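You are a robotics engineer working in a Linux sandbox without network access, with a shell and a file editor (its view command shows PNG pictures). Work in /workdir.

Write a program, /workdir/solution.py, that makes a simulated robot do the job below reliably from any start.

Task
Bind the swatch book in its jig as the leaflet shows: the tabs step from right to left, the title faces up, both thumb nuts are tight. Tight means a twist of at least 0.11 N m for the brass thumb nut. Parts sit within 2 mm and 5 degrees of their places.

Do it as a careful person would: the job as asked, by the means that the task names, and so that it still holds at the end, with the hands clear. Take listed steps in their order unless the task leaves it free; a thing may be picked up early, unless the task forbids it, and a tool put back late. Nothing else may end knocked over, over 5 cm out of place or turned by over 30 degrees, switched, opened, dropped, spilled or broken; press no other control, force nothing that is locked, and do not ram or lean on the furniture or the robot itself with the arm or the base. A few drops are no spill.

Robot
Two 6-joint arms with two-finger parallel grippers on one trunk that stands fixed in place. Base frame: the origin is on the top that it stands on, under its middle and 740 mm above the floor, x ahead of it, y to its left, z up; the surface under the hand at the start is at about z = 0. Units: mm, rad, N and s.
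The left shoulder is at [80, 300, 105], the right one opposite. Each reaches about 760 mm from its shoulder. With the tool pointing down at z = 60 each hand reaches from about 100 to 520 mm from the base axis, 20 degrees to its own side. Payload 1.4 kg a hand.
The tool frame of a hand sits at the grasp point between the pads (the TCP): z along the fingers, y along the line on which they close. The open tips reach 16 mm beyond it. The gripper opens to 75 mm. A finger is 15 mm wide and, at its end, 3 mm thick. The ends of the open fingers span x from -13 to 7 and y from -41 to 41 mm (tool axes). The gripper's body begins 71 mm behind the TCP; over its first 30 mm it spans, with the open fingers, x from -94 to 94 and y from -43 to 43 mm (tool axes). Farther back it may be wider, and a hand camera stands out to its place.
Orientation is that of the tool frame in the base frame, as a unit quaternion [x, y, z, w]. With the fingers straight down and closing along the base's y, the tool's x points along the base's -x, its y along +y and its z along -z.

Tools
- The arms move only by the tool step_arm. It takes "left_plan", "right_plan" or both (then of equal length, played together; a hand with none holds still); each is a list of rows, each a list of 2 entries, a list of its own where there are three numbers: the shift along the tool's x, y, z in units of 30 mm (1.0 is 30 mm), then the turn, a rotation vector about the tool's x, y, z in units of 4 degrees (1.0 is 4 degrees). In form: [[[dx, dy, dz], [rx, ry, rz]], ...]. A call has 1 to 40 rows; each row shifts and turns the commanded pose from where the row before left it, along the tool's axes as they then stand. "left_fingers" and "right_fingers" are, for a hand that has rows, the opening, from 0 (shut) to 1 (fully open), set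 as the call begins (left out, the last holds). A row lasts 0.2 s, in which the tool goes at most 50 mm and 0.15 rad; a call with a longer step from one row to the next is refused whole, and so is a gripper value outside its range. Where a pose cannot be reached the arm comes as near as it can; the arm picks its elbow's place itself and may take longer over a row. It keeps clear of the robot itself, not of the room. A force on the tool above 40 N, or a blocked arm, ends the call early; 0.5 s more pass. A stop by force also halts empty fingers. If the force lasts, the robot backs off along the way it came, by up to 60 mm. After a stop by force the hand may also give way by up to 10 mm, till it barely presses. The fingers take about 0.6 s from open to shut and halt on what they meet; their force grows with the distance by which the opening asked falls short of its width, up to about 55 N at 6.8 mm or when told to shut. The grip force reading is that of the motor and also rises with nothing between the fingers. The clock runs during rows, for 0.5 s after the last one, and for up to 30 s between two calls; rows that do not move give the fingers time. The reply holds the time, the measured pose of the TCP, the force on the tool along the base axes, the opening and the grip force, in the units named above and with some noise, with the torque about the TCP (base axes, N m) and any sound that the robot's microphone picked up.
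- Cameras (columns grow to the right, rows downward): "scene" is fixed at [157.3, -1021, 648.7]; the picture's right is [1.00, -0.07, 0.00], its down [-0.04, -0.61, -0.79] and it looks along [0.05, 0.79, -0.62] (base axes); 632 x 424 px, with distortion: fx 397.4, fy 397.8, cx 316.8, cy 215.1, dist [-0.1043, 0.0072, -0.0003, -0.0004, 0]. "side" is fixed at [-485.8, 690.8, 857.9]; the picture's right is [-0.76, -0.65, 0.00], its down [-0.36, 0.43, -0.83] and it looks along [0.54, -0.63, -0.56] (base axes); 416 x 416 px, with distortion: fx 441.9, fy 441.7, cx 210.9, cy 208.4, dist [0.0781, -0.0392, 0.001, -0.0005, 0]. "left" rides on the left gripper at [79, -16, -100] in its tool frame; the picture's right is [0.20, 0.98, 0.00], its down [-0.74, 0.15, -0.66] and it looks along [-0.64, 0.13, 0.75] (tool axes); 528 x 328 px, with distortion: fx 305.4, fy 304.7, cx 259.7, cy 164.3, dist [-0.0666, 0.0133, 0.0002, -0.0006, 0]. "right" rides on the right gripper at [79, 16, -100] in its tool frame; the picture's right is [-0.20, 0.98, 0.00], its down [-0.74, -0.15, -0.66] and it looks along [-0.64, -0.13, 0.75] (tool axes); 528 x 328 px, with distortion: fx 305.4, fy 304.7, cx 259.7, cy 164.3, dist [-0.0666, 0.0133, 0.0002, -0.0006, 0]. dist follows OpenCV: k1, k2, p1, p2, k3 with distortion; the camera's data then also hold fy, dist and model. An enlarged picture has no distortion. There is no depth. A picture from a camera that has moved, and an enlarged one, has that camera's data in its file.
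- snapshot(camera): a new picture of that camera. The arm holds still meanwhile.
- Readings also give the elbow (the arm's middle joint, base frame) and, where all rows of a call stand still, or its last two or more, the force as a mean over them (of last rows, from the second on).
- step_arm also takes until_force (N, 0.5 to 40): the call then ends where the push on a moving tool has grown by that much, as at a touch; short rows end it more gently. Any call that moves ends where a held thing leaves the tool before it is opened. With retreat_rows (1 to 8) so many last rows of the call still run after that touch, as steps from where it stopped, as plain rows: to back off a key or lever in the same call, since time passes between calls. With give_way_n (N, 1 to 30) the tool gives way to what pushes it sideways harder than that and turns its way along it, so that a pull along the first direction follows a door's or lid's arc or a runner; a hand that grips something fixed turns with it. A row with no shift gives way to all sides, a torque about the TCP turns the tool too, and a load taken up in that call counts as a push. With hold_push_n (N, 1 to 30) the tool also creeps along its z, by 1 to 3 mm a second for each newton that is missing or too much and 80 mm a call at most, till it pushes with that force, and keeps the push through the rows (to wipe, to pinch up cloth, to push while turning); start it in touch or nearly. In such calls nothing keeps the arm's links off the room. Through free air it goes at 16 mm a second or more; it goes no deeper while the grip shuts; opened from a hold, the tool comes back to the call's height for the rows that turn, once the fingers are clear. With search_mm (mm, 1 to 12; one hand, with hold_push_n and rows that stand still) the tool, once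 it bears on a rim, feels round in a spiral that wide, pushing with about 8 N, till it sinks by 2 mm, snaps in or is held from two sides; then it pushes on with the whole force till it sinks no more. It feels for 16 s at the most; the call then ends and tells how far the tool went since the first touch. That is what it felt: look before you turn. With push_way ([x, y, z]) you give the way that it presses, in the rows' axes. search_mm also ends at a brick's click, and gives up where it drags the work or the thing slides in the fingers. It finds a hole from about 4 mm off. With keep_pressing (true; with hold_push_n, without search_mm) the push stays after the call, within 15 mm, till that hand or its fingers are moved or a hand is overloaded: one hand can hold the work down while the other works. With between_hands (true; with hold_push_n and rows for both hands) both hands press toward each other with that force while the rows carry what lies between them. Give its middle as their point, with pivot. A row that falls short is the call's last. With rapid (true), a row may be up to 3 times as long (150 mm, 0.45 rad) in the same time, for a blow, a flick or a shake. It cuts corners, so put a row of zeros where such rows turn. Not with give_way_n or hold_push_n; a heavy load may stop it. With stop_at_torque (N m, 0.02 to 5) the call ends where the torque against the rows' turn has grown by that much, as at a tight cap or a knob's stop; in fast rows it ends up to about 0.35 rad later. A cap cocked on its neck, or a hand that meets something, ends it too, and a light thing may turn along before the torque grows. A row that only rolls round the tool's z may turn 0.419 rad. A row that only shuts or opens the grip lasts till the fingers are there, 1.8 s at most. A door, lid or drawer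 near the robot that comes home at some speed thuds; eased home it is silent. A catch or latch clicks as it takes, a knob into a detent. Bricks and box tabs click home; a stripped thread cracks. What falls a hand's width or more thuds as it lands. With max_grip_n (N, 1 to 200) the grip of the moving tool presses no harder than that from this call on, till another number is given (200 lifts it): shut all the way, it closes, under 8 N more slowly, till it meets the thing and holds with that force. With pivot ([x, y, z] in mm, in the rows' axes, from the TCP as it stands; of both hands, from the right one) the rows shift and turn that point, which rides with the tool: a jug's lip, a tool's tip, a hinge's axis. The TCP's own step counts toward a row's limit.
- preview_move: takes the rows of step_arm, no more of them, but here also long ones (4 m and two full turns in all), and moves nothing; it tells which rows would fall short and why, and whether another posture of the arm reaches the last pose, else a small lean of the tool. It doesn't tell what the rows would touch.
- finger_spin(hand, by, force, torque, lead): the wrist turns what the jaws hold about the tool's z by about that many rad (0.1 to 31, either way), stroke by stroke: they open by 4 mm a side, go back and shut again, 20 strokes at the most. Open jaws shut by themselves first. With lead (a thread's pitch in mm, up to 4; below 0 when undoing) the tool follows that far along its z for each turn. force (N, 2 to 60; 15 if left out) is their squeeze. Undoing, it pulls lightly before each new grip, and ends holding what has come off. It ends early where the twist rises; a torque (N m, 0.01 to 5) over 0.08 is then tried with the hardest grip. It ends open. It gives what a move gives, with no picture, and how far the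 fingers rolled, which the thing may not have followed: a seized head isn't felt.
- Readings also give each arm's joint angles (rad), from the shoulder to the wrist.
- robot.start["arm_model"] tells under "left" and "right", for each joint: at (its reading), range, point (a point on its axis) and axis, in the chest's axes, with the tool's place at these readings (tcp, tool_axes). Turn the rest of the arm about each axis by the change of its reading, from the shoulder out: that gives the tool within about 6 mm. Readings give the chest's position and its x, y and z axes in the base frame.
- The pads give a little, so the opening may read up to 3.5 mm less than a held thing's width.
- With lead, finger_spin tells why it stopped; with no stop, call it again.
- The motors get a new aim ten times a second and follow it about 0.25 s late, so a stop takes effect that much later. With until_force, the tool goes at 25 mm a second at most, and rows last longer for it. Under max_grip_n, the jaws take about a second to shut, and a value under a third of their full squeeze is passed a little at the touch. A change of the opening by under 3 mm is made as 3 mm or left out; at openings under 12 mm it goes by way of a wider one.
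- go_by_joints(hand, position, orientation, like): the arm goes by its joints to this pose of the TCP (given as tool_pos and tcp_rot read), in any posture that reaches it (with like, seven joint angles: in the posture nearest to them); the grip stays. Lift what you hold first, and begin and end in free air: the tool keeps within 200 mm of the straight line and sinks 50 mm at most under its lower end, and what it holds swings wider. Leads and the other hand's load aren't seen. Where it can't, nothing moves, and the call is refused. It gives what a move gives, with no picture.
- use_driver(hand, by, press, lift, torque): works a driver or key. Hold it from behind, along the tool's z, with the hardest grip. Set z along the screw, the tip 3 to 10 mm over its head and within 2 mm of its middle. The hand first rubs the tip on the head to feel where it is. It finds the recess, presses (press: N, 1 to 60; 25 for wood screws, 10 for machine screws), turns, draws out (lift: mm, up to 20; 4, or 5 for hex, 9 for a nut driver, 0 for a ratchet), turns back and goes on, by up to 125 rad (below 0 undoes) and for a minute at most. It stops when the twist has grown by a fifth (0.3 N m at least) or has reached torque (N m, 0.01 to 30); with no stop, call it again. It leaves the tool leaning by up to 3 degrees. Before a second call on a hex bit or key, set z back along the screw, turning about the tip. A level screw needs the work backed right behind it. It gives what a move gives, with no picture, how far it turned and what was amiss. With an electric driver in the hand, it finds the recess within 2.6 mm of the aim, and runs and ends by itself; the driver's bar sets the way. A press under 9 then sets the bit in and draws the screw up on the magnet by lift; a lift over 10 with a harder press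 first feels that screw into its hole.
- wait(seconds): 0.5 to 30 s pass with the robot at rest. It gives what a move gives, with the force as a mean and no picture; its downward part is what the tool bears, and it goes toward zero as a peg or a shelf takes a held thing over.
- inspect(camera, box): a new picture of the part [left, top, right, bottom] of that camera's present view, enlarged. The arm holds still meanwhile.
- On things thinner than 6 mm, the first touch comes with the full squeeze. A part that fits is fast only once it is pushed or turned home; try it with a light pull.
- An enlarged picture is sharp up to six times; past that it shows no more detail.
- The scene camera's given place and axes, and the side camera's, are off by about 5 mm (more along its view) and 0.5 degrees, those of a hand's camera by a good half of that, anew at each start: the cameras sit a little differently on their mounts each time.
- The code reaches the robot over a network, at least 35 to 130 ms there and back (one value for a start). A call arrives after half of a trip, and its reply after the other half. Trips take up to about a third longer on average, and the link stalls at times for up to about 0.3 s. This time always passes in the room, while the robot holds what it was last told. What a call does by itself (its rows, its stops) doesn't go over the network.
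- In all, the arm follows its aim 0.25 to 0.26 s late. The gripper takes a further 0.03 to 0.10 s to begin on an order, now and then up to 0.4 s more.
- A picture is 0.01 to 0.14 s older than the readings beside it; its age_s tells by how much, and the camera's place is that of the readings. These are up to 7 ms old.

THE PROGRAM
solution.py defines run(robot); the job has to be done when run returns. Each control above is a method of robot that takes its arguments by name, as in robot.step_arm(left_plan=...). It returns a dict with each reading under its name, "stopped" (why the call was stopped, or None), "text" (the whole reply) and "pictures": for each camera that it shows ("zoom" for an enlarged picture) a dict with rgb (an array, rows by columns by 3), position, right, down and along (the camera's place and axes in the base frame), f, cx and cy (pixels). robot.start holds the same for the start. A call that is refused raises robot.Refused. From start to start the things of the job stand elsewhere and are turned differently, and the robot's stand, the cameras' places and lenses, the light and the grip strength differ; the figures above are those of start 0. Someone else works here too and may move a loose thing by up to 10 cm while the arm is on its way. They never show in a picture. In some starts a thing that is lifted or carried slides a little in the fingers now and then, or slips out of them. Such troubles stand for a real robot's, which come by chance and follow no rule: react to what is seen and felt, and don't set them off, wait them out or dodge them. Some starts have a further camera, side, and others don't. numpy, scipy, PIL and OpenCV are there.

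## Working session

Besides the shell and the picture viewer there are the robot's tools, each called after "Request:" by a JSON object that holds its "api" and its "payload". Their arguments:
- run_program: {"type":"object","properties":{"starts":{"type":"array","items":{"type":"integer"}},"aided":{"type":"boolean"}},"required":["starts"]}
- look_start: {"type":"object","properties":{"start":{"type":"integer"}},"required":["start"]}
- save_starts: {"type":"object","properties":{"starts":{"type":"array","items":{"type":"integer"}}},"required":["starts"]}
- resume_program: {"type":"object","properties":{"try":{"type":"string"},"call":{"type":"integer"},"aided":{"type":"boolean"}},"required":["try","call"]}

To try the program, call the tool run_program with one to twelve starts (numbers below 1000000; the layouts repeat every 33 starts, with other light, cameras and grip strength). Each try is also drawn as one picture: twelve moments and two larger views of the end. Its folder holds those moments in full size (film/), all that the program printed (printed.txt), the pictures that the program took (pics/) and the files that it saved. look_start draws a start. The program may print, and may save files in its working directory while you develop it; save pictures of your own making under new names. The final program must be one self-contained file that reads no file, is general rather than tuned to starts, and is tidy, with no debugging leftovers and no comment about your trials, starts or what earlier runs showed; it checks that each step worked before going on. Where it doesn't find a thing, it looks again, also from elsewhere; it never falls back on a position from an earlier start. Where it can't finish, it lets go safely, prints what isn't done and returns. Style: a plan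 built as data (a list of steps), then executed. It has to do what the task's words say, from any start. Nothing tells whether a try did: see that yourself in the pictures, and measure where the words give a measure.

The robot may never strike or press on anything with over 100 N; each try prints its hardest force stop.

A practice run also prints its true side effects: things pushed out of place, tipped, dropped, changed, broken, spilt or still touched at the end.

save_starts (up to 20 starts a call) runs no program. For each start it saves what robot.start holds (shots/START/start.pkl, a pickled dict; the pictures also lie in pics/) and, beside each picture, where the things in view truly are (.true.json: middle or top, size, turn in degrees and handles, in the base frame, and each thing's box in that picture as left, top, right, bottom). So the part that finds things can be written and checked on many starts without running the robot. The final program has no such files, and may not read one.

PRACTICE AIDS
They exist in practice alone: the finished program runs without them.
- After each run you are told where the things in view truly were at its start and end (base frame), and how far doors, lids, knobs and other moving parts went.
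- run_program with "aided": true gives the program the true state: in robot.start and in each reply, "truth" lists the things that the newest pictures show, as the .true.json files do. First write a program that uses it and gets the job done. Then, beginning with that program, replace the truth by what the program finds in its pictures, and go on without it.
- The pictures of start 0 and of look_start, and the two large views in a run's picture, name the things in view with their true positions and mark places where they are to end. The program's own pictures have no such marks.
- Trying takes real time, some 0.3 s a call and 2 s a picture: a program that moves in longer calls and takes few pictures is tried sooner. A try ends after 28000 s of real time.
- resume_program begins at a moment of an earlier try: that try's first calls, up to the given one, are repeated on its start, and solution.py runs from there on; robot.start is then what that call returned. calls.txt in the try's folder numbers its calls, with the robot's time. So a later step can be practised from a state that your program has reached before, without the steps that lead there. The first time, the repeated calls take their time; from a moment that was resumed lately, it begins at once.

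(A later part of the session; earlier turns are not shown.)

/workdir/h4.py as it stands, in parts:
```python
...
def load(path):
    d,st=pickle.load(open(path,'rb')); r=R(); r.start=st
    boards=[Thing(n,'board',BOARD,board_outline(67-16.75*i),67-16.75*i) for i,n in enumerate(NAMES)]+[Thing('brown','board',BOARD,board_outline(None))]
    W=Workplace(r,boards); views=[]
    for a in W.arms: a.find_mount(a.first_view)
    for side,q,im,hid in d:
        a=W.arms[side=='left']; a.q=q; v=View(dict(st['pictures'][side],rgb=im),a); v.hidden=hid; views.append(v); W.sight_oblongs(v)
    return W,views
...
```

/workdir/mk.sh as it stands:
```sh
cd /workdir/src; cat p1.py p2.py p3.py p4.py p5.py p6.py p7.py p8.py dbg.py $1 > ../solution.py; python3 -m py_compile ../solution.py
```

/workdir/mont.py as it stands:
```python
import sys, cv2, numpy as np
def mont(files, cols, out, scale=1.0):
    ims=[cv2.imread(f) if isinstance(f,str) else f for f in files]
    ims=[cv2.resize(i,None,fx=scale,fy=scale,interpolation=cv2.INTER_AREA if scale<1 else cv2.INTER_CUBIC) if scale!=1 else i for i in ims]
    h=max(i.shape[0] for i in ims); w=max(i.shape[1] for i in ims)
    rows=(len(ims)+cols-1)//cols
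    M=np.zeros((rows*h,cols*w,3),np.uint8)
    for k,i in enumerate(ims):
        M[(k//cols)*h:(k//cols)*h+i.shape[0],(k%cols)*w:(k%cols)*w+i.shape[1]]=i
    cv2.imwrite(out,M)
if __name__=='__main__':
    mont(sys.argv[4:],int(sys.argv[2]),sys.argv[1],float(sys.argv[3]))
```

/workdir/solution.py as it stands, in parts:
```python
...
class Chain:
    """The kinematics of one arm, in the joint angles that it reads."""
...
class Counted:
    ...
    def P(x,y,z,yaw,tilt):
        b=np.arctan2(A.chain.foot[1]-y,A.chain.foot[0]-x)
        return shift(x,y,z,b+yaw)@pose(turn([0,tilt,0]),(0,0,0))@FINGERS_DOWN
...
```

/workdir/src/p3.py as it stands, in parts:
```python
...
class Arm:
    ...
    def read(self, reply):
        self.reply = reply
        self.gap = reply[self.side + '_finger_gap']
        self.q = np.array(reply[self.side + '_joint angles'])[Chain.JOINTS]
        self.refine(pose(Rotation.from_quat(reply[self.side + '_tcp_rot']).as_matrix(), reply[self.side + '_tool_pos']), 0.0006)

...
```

View /workdir/start0/pics/000_scene.png

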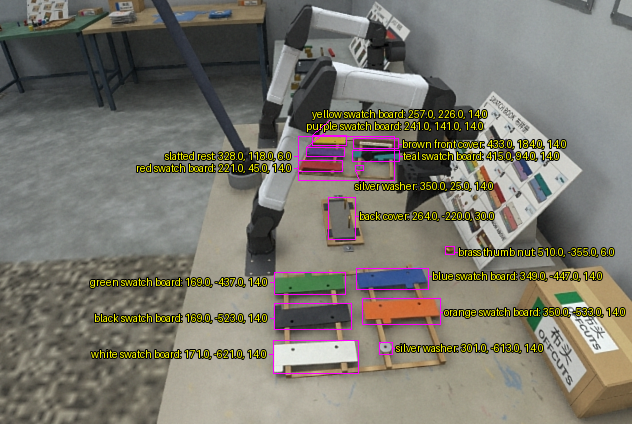

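View /workdir/start0/pics/000_side.png

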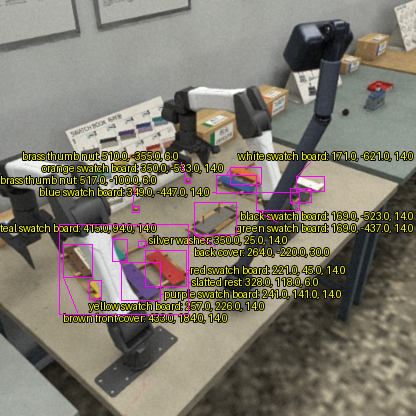

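```bash
cd /workdir && cat > /tmp/pr.py <<'E'
import pickle,re,collections
d=pickle.load(open('runs/032_start0/probe.pkl','rb'))
print(len(d))
print(d[80][0],d[80][2][:1500])
print(d[200][0],d[200][2][:1500])
c=collections.Counter()
for tag,poses,t in d:
    for m in re.finditer(r'row (\d+): ([^;)]*)',t): c[re.sub(r'[\d.]+','N',m.group(2))]+=1
print(c.most_common(10))
s=pickle.load(open('shots/0/start.pkl','rb'))
print(s['arm_model']['right'])
E
python3 /tmp/pr.py
```

```text
305
('base', 0, -10, 90) right hand would fall short: row 24, 25, 26 (row 24: the arm would meet the robot's body; short by 9.0 mm and 0.0 rad; no clear posture reaches the last pose from here)
('mast', -120, 0.8, 20, 80) every row is in reach
[("the arm would meet the robot's body", 264), ('joint N at its end (N is at the shoulder', 8), ('the arm would meet the other arm', 3), ('joint N, N at its end (N is at the shoulder', 2)]
{'at': [0.01047, 0.44349, 0.0, 1.29381, 1.40883, 1.55509, 0.02042], 'range': [[-2.58309, 3.01942], [-1.53589, 2.05949], [0.0, 0.0], [0.03491, 3.05433], [-1.53589, 1.53589], [0.03491, 3.10669], [-2.05949, 2.05949]], 'point': [[60.0, -300.0, -40.9], [80.0, -299.8, 0.0], [80.0, -299.8, 0.0], [193.3, -298.6, 238.5], [444.8, -295.9, 257.1], [484.0, -295.6, 182.9], [444.3, -295.4, 147.8]], 'axis': [[0.0, 0.0, 1.0], [-0.0105, 0.9999, 0.0], [0.0, 0.0, 0.0], [-0.0105, 0.9999, 0.0], [-0.0105, 0.9999, 0.0], [-0.9999, -0.0105, 0.0044], [-0.0046, 0.0156, -0.9999]], 'slides': [False, False, False, False, False, False, False], 'tcp': [399.7, -292.9, 17.0], 'tool_axes': [[-0.9999, 0.01, 0.0048], [0.0101, 0.9998, 0.0155], [-0.0046, 0.0156, -0.9999]]}
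```

```bash
cd /workdir && cat > /tmp/pr2.py <<'E'
import pickle,re,collections,numpy as np
d=pickle.load(open('runs/032_start0/probe.pkl','rb'))
T={}
for tag,poses,t in d:
    m=re.search(r'\(row (\d+): ([^;]*)',t)
    if m:
        k=int(m.group(1))-1; v=poses[k][0,3]
        tip=(poses[k]@[0,0,16,1])[0]
        T[tag]='%4d%s'%(tip-(60 if tag[0]=='base' else 0),' ' if 'body' in m.group(2) else 'j' if 'joint' in m.group(2) else 'o')
    else: T[tag]='  -  '
for z in (0,45,90):
    print('base z',z,'tilts -20..20')
    for yaw in (-1.9,-1.5,-1.1,-.7,-.35,0,.35,.7,1.1,1.5,1.9):
        print('%5.2f'%yaw,*[T[('base',yaw,t,z)] for t in (-20,-10,0,10,20)])
for z in (0,80):
  for tilt in (0,20):
    print('mast z',z,'tilt',tilt)
    for y in (-170,-120,-70,-20,30,80,130):
        print('%5d'%y,*[T[('mast',y,yaw,tilt,z)] for yaw in (-1.6,-.8,0,.8,1.6)])
E
python3 /tmp/pr2.py; python3 - <<'E'
import cv2
a=cv2.imread('/workdir/shots/0/pics/000_scene.png') if __import__('os').path.exists('/workdir/shots/0/pics/000_scene.png') else None
print(None if a is None else a.shape)
E
ls shots/0 shots/0/pics; ls runs | tail -30
```

```text
base z 0 tilts -20..20
-1.90  132   124   132   132   132 
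-1.50  108   116   124   124   124 
-1.10   76   100   108   124   124 
-0.70   60    67    84   100   108 
-0.35   84   100   116   140   148 
 0.00  108   132   156   180   196 
 0.35  116   140   156   180   196 
 0.70  116   124   132   140   132 
 1.10   92   100   108   124   124 
 1.50  108   116   116   124   124 
 1.90  132   132   132   132   132 
base z 45 tilts -20..20
-1.90  132   132   132   124   124 
-1.50  116   116   124   124   124 
-1.10   92   108   116   124   132 
-0.70   68    76    84   100   108 
-0.35   60    68    76    84   132 
 0.00   92   116   140   164   188 
 0.35   92   116   140   164   188 
 0.70   92   108   116   116   124 
 1.10   92   108   116   124   132 
 1.50  116   116   124   124   124 
 1.90  132   132   132   124   124 
base z 90 tilts -20..20
-1.90  116   116   116   108   124j
-1.50  100   100   108   108   108 
-1.10  100   100   100   108   108 
-0.70   84    84    84    92    92 
-0.35  260j   68    68    68    76 
 0.00  260j   76    92   116   156 
 0.35  260j   76    92   100   148 
 0.70   84    84    92    92    92 
 1.10   92   100   100   108   108 
 1.50  100   100   100   108   108 
 1.90  116   116   108   108   124j
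mast z 0 tilt 0
 -170  132    76   156   132   148 
 -120   -     28    68    60    -  
  -70   52    76    92   116   108 
  -20  100    84   100   124   124 
   30   52   100    92   108   132 
   80   44    60    36    60   108 
  130   68    84   132   100o  132 
mast z 0 tilt 20
 -170  148   108   212   148   140 
 -120   -     -    148    -     -  
  -70  148    84    84    44    76 
  -20  132   100   100   108    68 
   30   76   164   100   100    84 
   80   68   148    36    68    84 
  130  100    76    60    44    52 
mast z 80 tilt 0
 -170   -     -     -     -     -  
 -120   -      4    12    36    -  
  -70   20    20    60    60    84 
  -20   76    60    68    92    84 
   30   28    60    60    68    92 
   80   -     52    -     -     76 
  130    4o  220j  220j  220j   92o
mast z 80 tilt 20
 -170   -     -    164    -     -  
 -120   -     -     -     -     -  
  -70  108    20    44    11    44 
  -20  108    60    68    68    44 
   30   36    92    60    60    44 
   80   12   108    -      3    36 
  130  220j   -      4    -    220j
(424, 632, 3)
shots/0:
pics
start.pkl

shots/0/pics:
000_left.json
000_left.png
000_left.true.json
000_right.json
000_right.png
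000_right.true.json
000_scene.json
000_scene.png
000_scene.true.json
000_side.json
000_side.png
000_side.true.json
014_start0
015_start0
016_start0
017_start0
018_start0
019_start0
020_start0
021_start0
022_start0
023_start0
024_start0
025_start0
026_start0
027_start0
028_start0
029_start0
030_start0
031_start1
031_start11
031_start12
031_start2
031_start20
031_start27
031_start3
031_start31
031_start4
031_start5
031_start6
031_start9
032_start0
```

```bash
cd /workdir && sh mk.sh e0.py && cp solution.py /tmp/sol.py && cat > /tmp/pr3.py <<'E'
import pickle,re,collections,numpy as np,sys,os
sys.path.insert(0,'/tmp'); os.chdir('/tmp')
from sol import *
from scipy.optimize import least_squares
d=pickle.load(open('/workdir/runs/032_start0/probe.pkl','rb'))
st=pickle.load(open('/workdir/shots/0/start.pkl','rb')); C=Chain(st,'right')
free=[];blk=[];ft=[];bt=[]
for tag,poses,t in d:
    m=re.search(r'\(row (\d+): ([^;]*)',t)
    k=int(m.group(1))-1 if m else len(poses)
    free+=poses[max(0,k-6):k]; ft+=[tag]*len(poses[max(0,k-6):k])
    if m and 'body' in m.group(2): blk.append(poses[k]); bt.append(tag)
free=np.array(free);blk=np.array(blk)
def segd(p,a,b):
    t=np.clip(((p-a)@(b-a))/((b-a)@(b-a)),0,1)
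    return np.linalg.norm(p-a-t[...,None]*(b-a),axis=-1)
def model(v):
    hand=np.array([[v[0],v[1],v[2],v[3]],[v[4],v[5],v[6],v[7]],[v[4],-v[5],v[6],v[7]],[v[8],0,v[9],v[10]],[v[11],v[12],v[13],v[14]],[v[11],-v[12],v[13],v[14]],[v[24],v[25],v[26],v[27]]])
    body=[((60,-300,0),(60+v[15],-300,v[16]),45.),((v[17],0,0),(v[18],0,300),v[19]),((v[20],0,v[21]),(v[20],0,v[21]+1),v[22])]
    return hand,body
def clear(v,P,who=False):
    hand,body=model(v)
    pts=np.einsum('nij,kj->nki',P[:,:3,:3],hand[:,:3])+P[:,None,:3,3]
    D=np.stack([segd(pts,np.array(a,float),np.array(b,float))-r-hand[:,3] for a,b,r in body],-1)
    if who: return [np.unravel_index(x.argmin(),x.shape) for x in D]
    return D.min((1,2))
v0=np.array([90,16,-105,30, 0,60,-85,25, -40,-50,30, 0,40,0,12, 15,105, 0,-80,25, 0,0,55,0, 50,16,-90,20],float)
best=None
rng=np.random.default_rng(0)
for it in range(12):
    s=v0+rng.normal(0,8,len(v0))*(it>0)
    r=least_squares(lambda v:np.r_[np.minimum(clear(v,free),0),np.maximum(clear(v,blk),0),0.03*(v-v0)],s,loss='soft_l1',f_scale=3)
    if best is None or r.cost<best.cost: best=r; print(r.cost)
v=best.x; print(*model(v),sep='\n')
cb=clear(v,blk); cf=clear(v,free); w=clear(v,blk,True)
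for i in np.argsort(-cb)[:15]: print(bt[i],round(cb[i],1),w[i])
print(np.sort(cf)[:15])
print(collections.Counter((int(a),int(b)) for a,b in w))
E
python3 /tmp/pr3.py
```

```text
2224.627183772424
2211.585166196643
1795.0453191051117
1357.6169959596937
[[ 93.58  20.72 -92.72  22.42]
 [ -6.03  43.01 -37.79  33.73]
 [ -6.03 -43.01 -37.79  33.73]
 [-42.68   0.   -81.57  79.55]
 [ -3.33  67.1    0.16  -2.85]
 [ -3.33 -67.1    0.16  -2.85]
 [ 66.87  16.03 -23.41  -4.54]]
[((60, -300, 0), (np.float64(65.1893643948222), -300, np.float64(104.42807146484729)), 45.0), ((np.float64(21.909393992112047), 0, 0), (np.float64(-73.10259423173707), 0, 300), np.float64(10.752534277083551)), ((np.float64(73.55391369714654), 0, np.float64(-767.2797236863722)), (np.float64(73.55391369714654), 0, np.float64(-766.2797236863722)), np.float64(785.9348171757844))]
('mast', -170, 0.8, 20, 0) 21.1 (np.int64(4), np.int64(2))
('mast', -170, 1.6, 20, 0) 13.9 (np.int64(5), np.int64(2))
('mast', -170, -1.6, 0, 0) 13.0 (np.int64(4), np.int64(2))
('mast', 80, 1.6, 0, 80) 12.9 (np.int64(3), np.int64(1))
('base', 0.7, -20, 90) 12.6 (np.int64(1), np.int64(0))
('base', -0.7, -20, 90) 12.6 (np.int64(2), np.int64(0))
('mast', 130, 0, 0, 0) 12.3 (np.int64(4), np.int64(2))
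('mast', -170, 1.6, 0, 0) 11.6 (np.int64(3), np.int64(2))
('mast', 30, -1.6, 0, 80) 11.6 (np.int64(2), np.int64(1))
('mast', 80, 1.6, 20, 80) 11.2 (np.int64(3), np.int64(1))
('base', 0.7, -10, 45) 11.2 (np.int64(0), np.int64(0))
('mast', -120, 0.8, 0, 80) 10.3 (np.int64(3), np.int64(1))
('mast', -20, -0.8, 0, 80) 9.9 (np.int64(1), np.int64(1))
('mast', -70, 1.6, 20, 80) 9.8 (np.int64(3), np.int64(1))
('base', 0, -10, 45) 9.5 (np.int64(0), np.int64(0))
[-10.87 -10.62 -10.56  -9.18  -8.75  -8.49  -7.87  -7.25  -7.22  -6.38  -6.12  -5.53  -5.53  -5.39  -4.98]
Counter({(2, 0): 47, (0, 0): 38, (1, 0): 34, (3, 0): 28, (3, 1): 25, (4, 2): 15, (3, 2): 12, (0, 1): 12, (6, 0): 11, (6, 2): 9, (5, 2): 9, (1, 1): 8, (1, 2): 7, (4, 0): 3, (5, 0): 2, (2, 1): 2, (2, 2): 2})
```

```bash
cd /workdir && python3 mont.py v/m.png 4 0.62 $(for i in 1 2 3 4 5 6 9 11 12 20 27 31; do echo shots/$i/pics/000_scene.png; done); cat lay.py | head -50
```

```text
import json, glob, pickle, numpy as np, cv2
from mont import mont
ims=[]
COL={'black':(30,30,30),'purple':(160,50,110),'blue':(200,80,30),'teal':(150,150,20),'green':(50,150,50),'yellow':(30,210,230),'orange':(30,120,240),'red':(30,30,210),'white':(255,255,255),'brown':(40,70,110),'silver':(200,200,200),'brass':(0,180,200),'back':(100,100,100),'slatted':(120,170,200)}
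for s in range(33):
    T=json.load(open(f'shots/{s}/pics/000_scene.true.json'))['things']
    d=pickle.load(open(f'shots/{s}/start.pkl','rb'))
    print(s, list(d['pictures']), np.round(d['pictures']['scene']['position']), d['pictures']['scene']['rgb'].shape, d['pictures']['left']['rgb'].shape, round(d['pictures']['left']['f']), d['left_tool_pos'], d['right_tool_pos'],d['arm_model']['left']['point'][0],d['arm_model']['right']['point'][0], d['chest position'])
    print('    ',' '.join(f"{t['name'].split()[0][:4]}({t['centre'][0]:.0f},{t['centre'][1]:.0f},{t['yaw']:.0f})" for t in T))
    im=np.full((260,460,3),170,np.uint8)
    P=lambda x,y:(int(230-y*0.3),int(230-x*0.3))
    for t in T[::-1]:
        c=np.array(t['centre'][:2]); a=np.radians(t['yaw']); R=np.array([[np.cos(a),-np.sin(a)],[np.sin(a),np.cos(a)]])
        pts=[P(*(c+R@(np.array(t['size'][:2])*k/2))) for k in ((1,1),(1,-1),(-1,-1),(-1,1))]
        cv2.fillPoly(im,[np.array(pts)],COL.get(t['name'].split()[0],(255,0,255)))
    for y in (300,-300): cv2.circle(im,P(60,y),10,(0,0,0),1)
    cv2.putText(im,str(s),(5,20),0,0.7,(0,0,0),2)
    ims.append(im)
mont(ims,4,'v/m.png')
```

View /workdir/v/m.png

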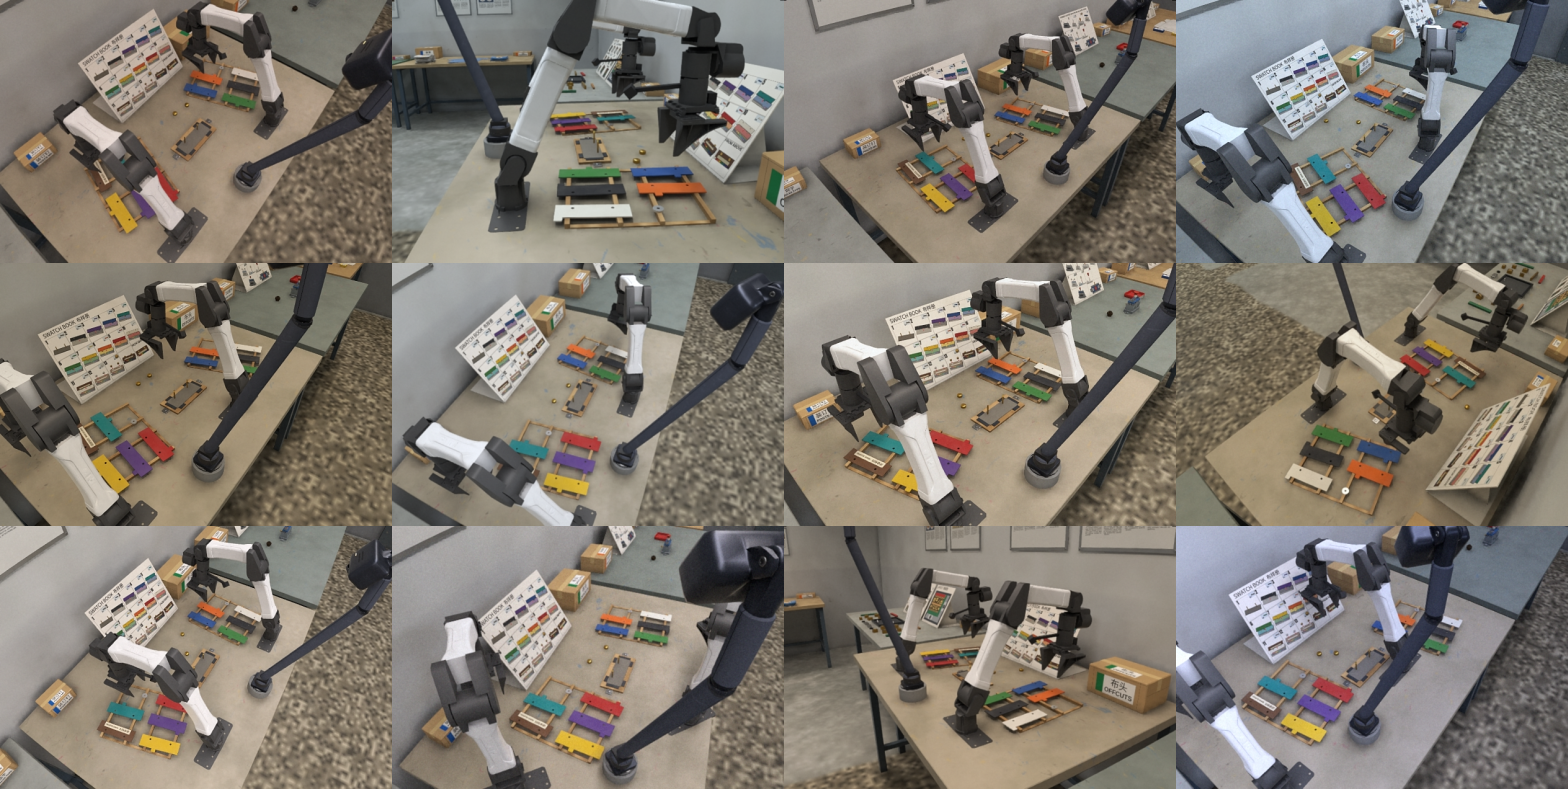

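```bash
cd /workdir && cat > lays.py <<'E'
import json,glob,numpy as np,pickle
def layout(s):
    out=[]
    for f in sorted(glob.glob(f'/workdir/shots/{s}/pics/*.true.json')):
        for t in json.load(open(f))['things']:
            if not any(o['name']==t['name'] and np.hypot(*(np.array(o['centre'][:2])-t['centre'][:2]))<5 for o in out): out.append(t)
    return out
if __name__=='__main__':
    order='back black green white blue orange red purple yellow teal brown silver brass'.split()
    for s in range(33):
        L=layout(s); d=pickle.load(open(f'/workdir/shots/{s}/start.pkl','rb'))
        print(s,' '.join(f"{k[:3]}"+''.join("(%d,%d,%d)"%(*t['centre'][:2],t['yaw']) if k in('back','green','red') else "(%d,%d)"%tuple(t['centre'][:2]) for t in L if t['name'].startswith(k)) for k in order if k not in ('black','purple','blue','teal')), d['arm_model']['right']['point'][0][:2] if d['arm_model']['right']['point'][0][:2]!=[60,-300] else '')
E
python3 lays.py
```

```text
0 bac(264,-220,-90) gre(169,-437,-179) whi(171,-621) ora(350,-533) red(221,45,-13) yel(257,226) bro(433,184) sil(350,25)(301,-613) bra(517,-100)(510,-355) 
1 bac gre(225,-287,-161) whi(284,-461) ora(426,-322) red(228,206,-18) yel(277,383) bro(449,329) sil(405,-414) bra(408,-68)(397,-136) 
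2 bac gre(240,-191,175) whi(225,-375) ora(411,-303) red(235,169,5) yel(211,352) bro(390,369) sil(363,192)(355,-379) bra(413,-60)(379,-121) 
3 bac gre(215,-232,-166) whi(260,-410) ora(414,-283) red(225,224,-8) yel(245,407) bro(424,382) sil(356,217)(385,-373) bra(435,78)(375,-16) 
4 bac gre(257,-434,176) whi(243,-617) ora(429,-545) red(138,10,-26) yel(211,179) bro(374,101) sil(260,-37)(373,-621) bra(508,-212)(378,-280) 
5 bac(264,-220,-90) gre(167,-497,-160) whi(232,-669) ora(370,-526) red(188,25,-14) yel(225,205) bro(400,163) sil(317,5)(351,-618) bra(464,-164)(465,-232) 
6 bac gre(212,-382,173) whi(189,-564) ora(378,-502) red(176,-21,4) yel(155,162) bro(335,176) sil(304,0)(319,-575) bra(361,-156)(342,-262) 
7 bac(264,-220,-90) gre(177,-449,178) whi(169,-633) ora(353,-554) red(220,11,-14) yel(259,191) bro(434,146) sil(348,-11)(300,-632) bra(447,-270)(495,-398) 
8 bac(264,-220,-90) gre(104,-484,-160) whi(166,-657) ora(307,-516) red(202,-14,-17) yel(251,164) bro(423,110) sil(329,-43)(287,-608) bra(394,-208)(343,-215) 
9 bac gre(245,-286,-174) whi(266,-469) ora(435,-364) red(279,99,17) yel(219,273) bro(391,326) sil(400,147)(394,-449) bra(375,-57)(430,-90) 
10 bac(264,-220,-90) gre(121,-508,-156) whi(196,-675) ora(325,-523) red(154,20,-26) yel(229,188) bro(392,109) sil(276,-28)(313,-617) bra(352,-208)(399,-219) 
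11 bac gre(194,-380,-161) whi(256,-553) ora(397,-412) red(212,108,-9) yel(233,291) bro(411,264) sil(342,99)(376,-504) bra(508,57)(368,-219) 
12 bac gre(225,-200,176) whi(212,-384) ora(397,-311) red(273,239,12) yel(230,418) bro(406,455) sil(398,276)(342,-387) bra(361,-1)(442,-91) 
13 bac gre(217,-242,-174) whi(234,-425) ora(405,-322) red(236,208,-7) yel(251,392) bro(430,371) sil(366,203)(363,-406) bra(379,-55)(333,-52) 
14 bac(264,-220,-90) gre(185,-417,172) whi(159,-599) ora(349,-539) red(169,-19,-18) yel(222,158) bro(393,101) sil(296,-50)(289,-611) bra(398,-163)(441,-269) 
15 bac(264,-220,-90) gre(205,-406,-171) whi(232,-588) ora(397,-476) red(163,36,-11) yel(191,218) bro(368,184) sil(292,22)(360,-563) bra(443,-142)(417,-293) 
16 bac(264,-220,-90) gre(199,-425,164) whi(148,-601) ora(345,-569) red(235,31,-6) yel(248,214) bro(427,196) sil(365,28)(274,-632) bra(366,-173)(413,-223) 
17 bac(264,-220,-90) gre(189,-443,177) whi(180,-627) ora(364,-549) red(196,50,-17) yel(243,228) bro(415,176) sil(323,23)(311,-627) bra(374,-161)(490,-274) 
18 bac(264,-220,-90) gre(210,-416,-178) whi(216,-600) ora(393,-508) red(163,-5,-24) yel(234,165) bro(398,91) sil(286,-49)(346,-589) bra(455,-175)(391,-262) 
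19 bac(264,-220,-90) gre(158,-474,-159) whi(225,-645) ora(361,-500) red(230,49,-18) yel(281,226) bro(452,171) sil(357,19)(344,-592) bra(405,-193)(437,-276) 
20 bac gre(463,-406,-131) whi(601,-527) ora(655,-335) red(229,-54,39) yel(108,84) bro(248,198) sil(323,36)(683,-426) bra(443,-98)(495,-199) 
21 bac gre(195,-208,-166) whi(241,-386) ora(393,-258) red(273,174,2) yel(261,357) bro(441,363) sil(402,188)(365,-348) bra(348,-72)(468,-80) 
22 bac(264,-220,-90) gre(166,-458,-174) whi(184,-641) ora(354,-538) red(229,-8,15) yel(174,168) bro(347,216) sil(351,37)(312,-622) bra(452,-180)(374,-262) 
23 bac(264,-220,-90) gre(173,-403,173) whi(151,-586) ora(340,-521) red(215,-2,5) yel(193,180) bro(372,196) sil(343,19)(281,-595) bra(421,-256)(449,-169) 
24 bac gre(263,-185,-174) whi(281,-368) ora(451,-264) red(231,228,-10) yel(257,411) bro(434,380) sil(361,216)(410,-349) bra(392,-12)(351,-70) 
25 bac(264,-220,-90) gre(179,-446,179) whi(177,-630) ora(358,-547) red(257,-12,12) yel(211,166) bro(388,205) sil(382,26)(307,-626) bra(412,-226)(331,-236) 
26 bac(264,-220,-90) gre(170,-406,-171) whi(199,-588) ora(363,-475) red(264,-10,1) yel(255,174) bro(436,177) sil(394,3)(326,-562) bra(504,-141)(422,-250) 
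27 bac gre(224,-184,-176) whi(237,-368) ora(410,-269) red(231,249,-14) yel(269,429) bro(444,385) sil(359,228)(366,-353) bra(504,5) 
28 bac gre(252,-196,172) whi(228,-378) ora(417,-317) red(214,216,-17) yel(260,394) bro(433,343) sil(341,189)(357,-390) bra(432,37)(369,37) 
29 bac gre(276,-351,178) whi(268,-535) ora(452,-457) red(289,92,13) yel(240,269) bro(416,312) sil(413,132)(398,-534) bra(489,-40)(408,-120) 
30 bac(264,-220,-90) gre(217,-433,159) whi(151,-605) ora(350,-589) red(259,15,-3) yel(261,199) bro(441,192) sil(390,20)(275,-646) bra(327,-186)(481,-257) 
31 bac gre(31,-459,-172) whi(57,-641) ora(222,-530) red(186,-62,7) yel(158,120) bro(337,142) sil(314,-35)(185,-616) bra(350,-159)(300,-202) 
32 bac(264,-220,-90) gre(193,-426,177) whi(183,-610) ora(367,-534) red(220,43,-15) yel(262,222) bro(436,175) sil(348,19)(313,-611) bra(456,-117)(352,-240) 
```

```bash
cd /workdir && cat > /tmp/pr4.py <<'E'
exec(open('/tmp/pr3.py').read().split('def model')[0])
def model(v):
    hand=np.array([[v[0],v[1],v[2],v[3]],[v[4],v[5],v[6],v[7]],[v[4],-v[5],v[6],v[7]],[v[8],v[23],v[9],v[10]],[v[8],-v[23],v[9],v[10]],[v[11],v[12],v[13],v[14]],[v[11],-v[12],v[13],v[14]]])
    body=[((60,-300,0),(60+v[15],-300,v[16]),45.),((v[17],0,0),(v[18],0,300),v[19]),((v[20],0,0),(v[20],0,v[21]),v[22])]
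    return hand,body
def clear(v,P,who=False):
    hand,body=model(v)
    pts=np.einsum('nij,kj->nki',P[:,:3,:3],hand[:,:3])+P[:,None,:3,3]
    D=np.stack([segd(pts,np.array(a,float),np.array(b,float))-r-hand[:,3] for a,b,r in body],-1)
    if who: return [np.unravel_index(x.argmin(),x.shape) for x in D]
    return D.min((1,2))
v0=np.array([90,20,-95,25, 0,50,-65,30, -70,-75,30, 0,40,-10,20, 5,105, 0,-80,25, 0,40,50,30],float)
best=None
rng=np.random.default_rng(0)
for it in range(16):
    s=v0+rng.normal(0,8,len(v0))*(it>0)
    r=least_squares(lambda v:np.r_[np.minimum(clear(v,free),0),3*np.maximum(clear(v,blk),0),0.15*(v-v0)],s)
    if best is None or r.cost<best.cost: best=r; print(r.cost)
v=best.x; print(*[np.round(np.array(x,float)) if i==0 else [(np.round(a),np.round(b),round(r)) for a,b,r in x] for i,x in enumerate(model(v))],sep='\n')
cb=clear(v,blk); cf=clear(v,free); w=clear(v,blk,True)
for i in np.argsort(-cb)[:10]: print(bt[i],round(cb[i],1),*w[i])
w=clear(v,free,True)
for i in np.argsort(cf)[:20]: print(ft[i],round(cf[i],1),*w[i])
E
python3 /tmp/pr4.py; grep -h -B3 TROUBLE runs/031_start{2,6,9}/log.txt | grep -E "TEXT|route" | cut -c1-330 | head -12
```

```text
36837.05908281423
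36489.13668316773
36393.3573140833
36003.07688248432
34329.84694811906
[[ 101.   24.  -81.   32.]
 [ -18.   95. -108.   31.]
 [ -18.  -95. -108.   31.]
 [ -81.   61.  -21.   30.]
 [ -81.  -61.  -21.   30.]
 [  12.   54.  -12.   30.]
 [  12.  -54.  -12.   30.]]
[(array([  60, -300,    0]), array([  42., -300.,  113.]), 45), (array([8., 0., 0.]), array([-169.,    0.,  300.]), 29), (array([90.,  0.,  0.]), array([ 90.,   0., 121.]), -5)]
('mast', 130, -0.8, 0, 0) 27.7 0 1
('mast', 130, -1.6, 20, 0) 20.6 2 2
('mast', -170, 0.8, 0, 0) 18.7 0 0
('mast', -20, 1.6, 0, 0) 16.7 3 1
('base', 0, -10, 90) 16.5 0 0
('mast', -170, -0.8, 0, 0) 15.4 6 0
('mast', 130, 1.6, 0, 0) 13.3 1 2
('mast', -170, 0.8, 20, 0) 11.6 1 0
('mast', -170, -0.8, 20, 0) 11.4 2 0
('mast', -20, 0, 20, 80) 10.4 5 1
('base', -1.1, -20, 0) -29.4 6 0
('base', -1.9, -10, 0) -28.3 2 0
('mast', 80, -0.8, 0, 0) -24.8 0 1
('mast', -120, -0.8, 20, 0) -22.6 3 1
('base', -1.1, -20, 0) -22.3 6 0
('base', -1.9, -20, 0) -22.3 2 0
('base', 1.9, -20, 0) -22.3 1 0
('mast', -120, -1.6, 20, 0) -21.7 1 1
('mast', -120, 0.8, 20, 0) -21.5 4 1
('base', -0.7, -20, 0) -21.2 6 0
('base', 1.5, 0, 0) -21.0 1 0
('mast', -120, 0, 20, 80) -21.0 0 0
('base', -0.7, -10, 0) -20.9 6 0
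('mast', -120, 0, 20, 80) -20.9 0 0
('mast', -120, 0.8, 20, 0) -20.6 4 1
('base', 1.9, -10, 0) -20.5 1 0
('base', -1.9, -10, 0) -20.5 2 0
('mast', -120, 0, 20, 80) -20.4 0 0
('base', 1.5, 10, 0) -20.1 1 0
('base', -1.5, 10, 0) -20.1 2 0
40 route yellow board [ 203.91  352.62   13.7    -0.14   -1.32 -170.31] left [13.  0.  0.  0.  0.  0.] [ 422.   64. -135.] t 500.0
40 TEXT left ["left hand out of reach, approached as far as the arm can: row 8 (row 8: the arm would meet the robot's body; short by 6.0 mm and 0.017 rad)"] [-0.3  -0.36  2.3   1.15  1.58 -0.17] [-0.29 -0.35  2.33  1.11  1.6  -0.18]
40 route yellow board [ 203.91  352.62   13.7    -0.14   -1.32 -170.31] left [13.  0.  0.  0.  0.  0.] [ 422.   64. -135.] t 557.4
40 TEXT left ["left hand out of reach, approached as far as the arm can: row 3 (row 3: the arm would meet the robot's body; short by 6.0 mm and 0.0 rad)"] [-0.3  -0.36  2.3   1.16  1.58 -0.16] [-0.3  -0.35  2.33  1.11  1.57 -0.15]
40 route yellow board [ 203.91  352.62   13.7    -0.14   -1.32 -170.31] left [13.  0.  0.  0.  0.  0.] [ 422.   64. -135.] t 562.0
40 TEXT left ["left hand out of reach, approached as far as the arm can: row 3 (row 3: the arm would meet the robot's body; short by 6.0 mm and 0.0 rad)"] [-0.3  -0.36  2.3   1.16  1.58 -0.16] [-0.3  -0.35  2.33  1.11  1.57 -0.18]
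40 route yellow board [ 203.91  352.62   13.7    -0.14   -1.32 -170.31] left [13.  0.  0.  0.  0.  0.] [ 422.   64. -135.] t 566.5
40 TEXT left ["left hand out of reach, approached as far as the arm can: row 3 (row 3: the arm would meet the robot's body; short by 10.0 mm and 0.017 rad)"] [-0.3  -0.37  2.29  1.16  1.58 -0.16] [-0.3  -0.35  2.33  1.11  1.57 -0.15]
40 route yellow board [ 203.91  352.62   13.7    -0.14   -1.32 -170.31] left [13.  0.  0.  0.  0.  0.] [ 422.   64. -135.] t 571.2
40 TEXT left ["left hand out of reach, approached as far as the arm can: row 3 (row 3: the arm would meet the robot's body; short by 6.0 mm and 0.0 rad)"] [-0.3  -0.36  2.3   1.16  1.58 -0.16] [-0.3  -0.35  2.33  1.11  1.57 -0.18]
40 route yellow board [ 203.91  352.62   13.7    -0.14   -1.32 -170.31] left [13.  0.  0.  0.  0.  0.] [ 422.   64. -135.] t 575.8
40 TEXT left ["left hand out of reach, approached as far as the arm can: row 3 (row 3: the arm would meet the robot's body; short by 7.0 mm and 0.0 rad)"] [-0.3  -0.36  2.29  1.16  1.58 -0.17] [-0.3  -0.35  2.33  1.11  1.57 -0.15]
```

```bash
cd /workdir && cat > /tmp/pr5.py <<'E'
exec(open('/tmp/pr3.py').read().split('def model')[0])
def model(v):
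    hand=[((v[0],-v[1],v[2]),(v[3],v[1],v[4])),((0,v[5],v[6]),(v[7],v[8],v[9]))]
    body=[(60,y,z,r) for y in (-300,300) for z,r in ((20,v[10]),(55,v[10]),(v[11],v[12]))]+[(v[13],0,20,v[14]),(v[15],0,70,v[16]),(v[17],0,120,v[18]),(v[19],0,180,v[18])]
    return hand,np.array(body)
def clear(v,P,who=False):
    hand,body=model(v)
    pts=np.einsum('nji,nkj->nki',P[:,:3,:3],body[None,:,:3]-P[:,None,:3,3])
    D=np.stack([np.linalg.norm(pts-np.clip(pts,lo,hi),axis=-1)-body[:,3] for lo,hi in hand],1)
    if who: return [np.unravel_index(x.argmin(),x.shape) for x in D]
    return D.min((1,2))
v0=np.array([-65,70,-110,10,10, -10,-130,105,40,-75, 45,105,50, 0,55,-15,35,-30,30,-50],float)
best=None
rng=np.random.default_rng(0)
for it in range(16):
    s=v0+rng.normal(0,8,len(v0))*(it>0)
    r=least_squares(lambda v:np.r_[np.minimum(clear(v,free),0),2*np.maximum(clear(v,blk),0),0.05*(v-v0)],s,loss='soft_l1',f_scale=4)
    if best is None or r.cost<best.cost: best=r; print(r.cost)
v=best.x; print(*[np.round(np.array(x,float)).tolist() for x in model(v)],sep='\n')
cb=clear(v,blk); cf=clear(v,free); w=clear(v,blk,True)
for i in np.argsort(-cb)[:12]: print(bt[i],round(cb[i],1),*w[i])
w=clear(v,free,True)
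for i in np.argsort(cf)[:14]: print(ft[i],round(cf[i],1),*w[i])
E
python3 /tmp/pr5.py
```

```text
4600.238199111626
4591.546852989773
[[[-82.0, -54.0, 139.0], [5.0, 54.0, -29.0]], [[0.0, 22.0, -214.0], [94.0, 22.0, -79.0]]]
[[60.0, -300.0, 20.0, 79.0], [60.0, -300.0, 55.0, 79.0], [60.0, -300.0, 112.0, 65.0], [60.0, 300.0, 20.0, 79.0], [60.0, 300.0, 55.0, 79.0], [60.0, 300.0, 112.0, 65.0], [-8.0, 0.0, 20.0, 63.0], [47.0, 0.0, 70.0, -1.0], [-18.0, 0.0, 120.0, 34.0], [-50.0, 0.0, 180.0, 34.0]]
('mast', 130, -1.6, 20, 0) 39.3 0 4
('mast', 130, -1.6, 0, 0) 37.8 0 4
('mast', 130, 1.6, 0, 0) 27.3 0 4
('mast', -170, 1.6, 0, 0) 24.8 0 1
('mast', -170, -1.6, 20, 0) 24.5 0 1
('mast', 130, 1.6, 20, 0) 24.3 0 6
('mast', -170, 1.6, 20, 0) 20.2 0 1
('base', 0, -10, 90) 17.2 0 2
('mast', -170, -0.8, 0, 0) 16.8 0 1
('mast', -170, -1.6, 0, 0) 16.5 0 1
('mast', -170, 0.8, 0, 0) 15.5 1 1
('mast', 130, 0.8, 20, 0) 15.1 0 4
('base', -1.1, -20, 0) -24.5 0 1
('base', -1.1, -20, 0) -18.3 0 1
('base', -0.7, -10, 0) -17.0 0 1
('base', -0.7, -20, 0) -15.1 0 1
('base', 1.5, -20, 0) -13.2 0 1
('base', -1.5, -20, 0) -13.2 0 1
('base', -0.7, 0, 0) -12.4 0 1
('base', -1.1, -20, 0) -11.7 0 1
('base', 1.1, -20, 0) -11.7 0 1
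('base', 0.35, 20, 90) -11.2 1 2
('base', -1.1, -10, 0) -11.1 0 1
('base', 1.1, -10, 0) -11.1 0 1
('base', -0.7, -10, 0) -10.9 0 1
('base', 0.7, 20, 0) -10.1 1 1
```

```bash
cd /workdir && cat > /tmp/pr6.py <<'E'
exec(open('/tmp/pr3.py').read().split('def model')[0])
keep=lambda T:np.array([t[0]=='base' or t[1] not in (130,-170) for t in T])
F,B=free,blk; FT,BT=ft,bt
free=free[keep(ft)]; ft=[t for t,k in zip(ft,keep(ft)) if k]; blk=blk[keep(bt)]; bt=[t for t,k in zip(bt,keep(bt)) if k]
def model(v):
    hand=np.array([[v[0],v[1],v[2]],[v[3],v[4],v[5]],[v[3],-v[4],v[5]],[v[6],v[7],v[8]],[v[6],-v[7],v[8]],[v[9],v[10],v[11]],[v[9],-v[10],v[11]]])
    body=[((60,-300,-50),(60,-300,v[12]),v[13]),((v[14],0,-30),(v[15],0,300),v[16])]
    return hand,body
def clear(v,P,who=False):
    hand,body=model(v)
    pts=np.einsum('nij,kj->nki',P[:,:3,:3],hand[:,:3])+P[:,None,:3,3]
    D=np.stack([segd(pts,np.array(a,float),np.array(b,float))-r for a,b,r in body],-1)
    if who: return [np.unravel_index(x.argmin(),x.shape) for x in D]
    return D.min((1,2))
v0=np.array([95,22,-95, 5,45,0, -30,65,0, -70,50,0, 112,66, 0,-90,60],float)
best=None
rng=np.random.default_rng(0)
for it in range(10):
    s=v0+rng.normal(0,6,len(v0))*(it>0)
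    r=least_squares(lambda v:np.r_[np.minimum(clear(v,free),0),2*np.maximum(clear(v,blk),0),0.1*(v-v0)],s,loss='soft_l1',f_scale=4)
    if best is None or r.cost<best.cost: best=r; print(r.cost)
v=best.x; print(np.round(v))
cb=clear(v,blk); cf=clear(v,free); w=clear(v,blk,True)
print(*[(bt[i],round(float(cb[i])),int(w[i][0])) for i in np.argsort(-cb)[:12]])
w=clear(v,free,True)
print(*[(ft[i],round(float(cf[i])),int(w[i][0])) for i in np.argsort(cf)[:14]])
cb=clear(v,B); print(*[(BT[i],round(float(cb[i]))) for i in np.argsort(-cb)[:12]])
E
python3 /tmp/pr6.py
```

```text
1841.0833747698075
1803.2489513673138
[  87.   21. -101.   -5.   35.   -1.   -8.   56.  -60.  -80.   50.  -52.  119.   76.   46. -118.   50.]
(('base', 0, 0, 90), 15, 0) (('base', 0, -10, 90), 15, 2) (('base', 0.35, 0, 90), 13, 0) (('mast', -20, 1.6, 0, 0), 13, 5) (('base', 0, -20, 45), 10, 0) (('mast', -120, 0, 0, 80), 7, 5) (('base', 0.7, -20, 45), 6, 0) (('mast', -20, 1.6, 0, 80), 6, 6) (('mast', -120, 0, 20, 0), 5, 0) (('base', 1.1, -10, 45), 5, 3) (('base', -1.1, -10, 45), 5, 4) (('base', 0.35, -20, 45), 5, 0)
(('base', -0.35, 10, 45), -14, 0) (('base', -0.35, 10, 45), -14, 0) (('base', -1.1, -20, 0), -13, 2) (('base', -0.7, -20, 0), -13, 2) (('mast', 30, -1.6, 0, 0), -13, 2) (('base', -0.35, 10, 45), -12, 0) (('mast', 80, -0.8, 0, 0), -11, 0) (('base', 0.7, 10, 45), -10, 0) (('base', -0.35, 10, 45), -10, 0) (('mast', 80, 0.8, 0, 80), -10, 3) (('base', 0.35, 20, 90), -10, 0) (('base', -0.35, 0, 45), -10, 0) (('base', -0.7, -10, 0), -9, 2) (('base', -0.35, 0, 45), -8, 0)
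(('mast', 130, 0, 0, 0), 71) (('mast', 130, -1.6, 20, 0), 55) (('mast', 130, -1.6, 0, 0), 53) (('mast', 130, 1.6, 0, 0), 51) (('mast', 130, -0.8, 0, 0), 43) (('mast', -170, -0.8, 0, 0), 30) (('mast', 130, 0.8, 20, 0), 29) (('mast', 130, 1.6, 20, 0), 28) (('mast', -170, -1.6, 20, 0), 28) (('mast', -170, 1.6, 0, 0), 25) (('mast', -170, 1.6, 20, 0), 24) (('mast', -170, 0.8, 20, 0), 17)
```

```bash
cd /workdir && for s in 4 5; do echo == $s; grep -n -A14 "route front cover" runs/031_start$s/log.txt | grep -v sink | cut -c1-220 | tail -22; done
```

```text
== 4
424:73 route front cover [381.98 107.68  11.98  -0.01   0.   -25.76] left [-25.     0.     2.64 -37.42   0.   176.07] None t 762.1
425-73   track front cover [ 1.92 -0.1   0.34 -0.22 -0.02 -0.01] 1.00 134 s0 sd [5.56 5.13 5.51] [0.35 0.06 0.28] True
426-74   track front cover [ 1.32 -1.34 -0.08  0.1   0.2  -0.05] 0.97 147 s10 sd [1.01 0.87 0.99] [0.2  0.04 0.15] True
430-75   down [1.42 0.16 1.99] [-0.2, 2.0, 2.9] [382.76 107.28  11.99]
431-75   gap 42.8
432-75   hold [-0.16  0.1   0.5  -0.37 -0.23 -0.29] 0.94 98 42.8
433-75   track jig [ 5.51  1.41  2.83  0.08 -0.64  0.02] 0.90 18 s4 sd [2.85 4.24 3.09] [0.44 0.32 0.58] False
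434-76   hold [-0.02 -0.    0.02 -0.05  0.01  0.01] 0.94 98 42.8
435-76   track jig [ 5.61  1.47  2.68  0.05 -0.65  0.05] 0.90 18 s1 sd [5.68 7.07 6.75] [0.51 0.39 0.67] False
436-77 TROUBLE front cover 0 the book is not clear to see
437-77 CK trouble call 423 t 878.4
438-77 CK front cover call 424 t 881.2
== 5
439-84   track front cover [ 0.8  -0.59  0.01  0.04  0.16  0.29] 1.00 135 s4 sd [1.14 0.85 0.73] [0.14 0.04 0.19] True
443-85   down [-0.02 -0.   -1.79] [1.3, 0.1, 8.1] [ 113.78 -104.36    0.  ]
444-85   gap 42.7
445-85   hold [-0.27  0.14 -0.04 -0.21 -0.19  0.34] 0.99 96 42.7
446-85   track jig [ 0.2  -2.18 -0.75 -0.18 -0.06  0.11] 0.97 30 s0 sd [4.2  4.01 1.59] [0.75 0.73 1.29] True
447-86   settle [0.92 0.13 1.05 0.13] 54.47
448-86   settle [-0.04 -0.79 -0.1  -0.79] 54.49
449-86   hold [-0.01  0.01 -0.01  0.01  0.02 -0.02] 1.00 97 42.7
450-86   track jig [-1.21  1.59 -1.01 -0.17 -0.2  -0.29] 0.79 19 s3 sd [1.12 1.17 1.4 ] [0.54 0.25 1.14] False
--
485:92 route front cover [ 114.17 -102.59    0.     -0.     -0.   -149.5 ] right [13.  0.  0.  0.  0.  0.] None t 895.1
486-92   track front cover [-0.55  0.95  0.45 -0.07 -0.01 -0.39] 0.96 128 s0 sd [8.16 7.78 5.69] [0.64 0.05 0.37] True
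487-93        crept [-0.27 -0.31  0.04]
488-93   track front cover [ 0.84 -0.64 -0.02  0.04  0.16  0.21] 1.00 134 s3 sd [1.11 0.81 0.71] [0.13 0.04 0.2 ] True
489-94   track front cover [-0.14 -0.03  0.12 -0.01  0.03  0.03] 1.00 135 s0 sd [0.48 0.43 0.39] [0.13 0.04 0.17] True
490-95        crept [-0.4  -0.25 -0.33]
491-95   track front cover [ 0.23 -0.21 -0.12 -0.01 -0.01  0.03] 1.00 135 s1 sd [0.43 0.39 0.34] [0.12 0.04 0.16] True
495-96   down [ 0.54  0.41 -1.89] [1.8, -0.4, 7.2] [ 114.07 -103.03   -0.  ]
496-96   gap 42.7
497-96   hold [-0.15  0.14  0.02 -0.29  0.08  0.33] 0.99 96 42.7
498-96   track jig [ 3.95  3.19  0.32  0.07 -0.06 -0.32] 1.00 8 s2 sd [4.25 4.13 1.61] [1.68 2.44 1.56] False
499-97   hold [ 0.01 -0.    0.02 -0.05 -0.01 -0.  ] 0.99 96 42.7
```

```bash
cd /workdir && ls runs/031_start5 | grep jig | tail -14 | tr '\n' ' '; grep -h "track jig" runs/031_start{4,5}/log.txt | sed 's/\[[^]]*\]//' | awk '{printf "%s:%s/%s ",$1,$4,$5}'; python3 mont.py v/m.png 2 1 runs/031_start4/d075_jig.jpg runs/031_start5/d085_jig.jpg runs/031_start5/d086_jig.jpg runs/031_start5/d096_jig.jpg
```

```text
d080_jig.jpg d081_jig.jpg d082_jig.jpg d085_jig.jpg d086_jig.jpg d087_jig.jpg d088_jig.jpg d089_jig.jpg d090_jig.jpg d091_jig.jpg d096_jig.jpg d097_jig.jpg d098_jig.jpg d099_jig.jpg 2:1.00/75 3:0.89/24 4:0.93/26 9:0.95/71 10:1.00/24 11:0.92/23 12:0.96/24 13:0.96/24 14:0.92/23 15:0.94/72 16:1.00/25 17:0.88/22 22:0.95/96 23:0.73/38 28:0.87/81 29:0.74/43 34:0.86/59 35:0.82/32 44:0.89/50 45:0.97/29 50:0.89/48 51:0.92/36 52:0.89/34 53:0.94/34 58:0.97/38 59:0.97/29 60:0.93/26 67:0.88/53 68:0.90/35 69:0.94/34 70:0.92/34 75:0.90/18 76:0.90/18 77:0.79/19 78:0.83/20 79:0.91/20 80:0.91/21 81:0.48/27 82:0.97/28 83:0.43/26 84:1.00/26 85:0.50/27 86:0.51/28 87:1.00/24 88:0.48/25 89:0.81/13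 90:0.81/13 3:1.00/77 4:0.96/23 5:0.91/21 11:0.97/75 12:0.80/16 13:0.95/18 17:0.86/70 18:0.83/38 19:0.78/36 23:0.84/65 24:0.72/21 29:0.84/54 30:0.88/29 38:0.81/47 39:1.00/24 40:0.74/23 46:0.89/49 47:0.96/24 48:1.00/26 49:0.96/23 50:0.96/24 54:0.92/45 55:1.00/23 62:0.83/30 63:0.94/33 64:0.92/22 65:1.00/23 75:0.94/29 76:0.78/25 77:0.79/19 78:0.79/19 79:1.00/8 80:0.88/7 81:1.00/8 82:1.00/8 85:0.97/30 86:0.79/19 87:0.79/19 88:0.75/6 89:1.00/8 90:0.75/6 91:1.00/8 96:1.00/8 97:0.88/7 98:1.00/8 99:1.00/8 
```

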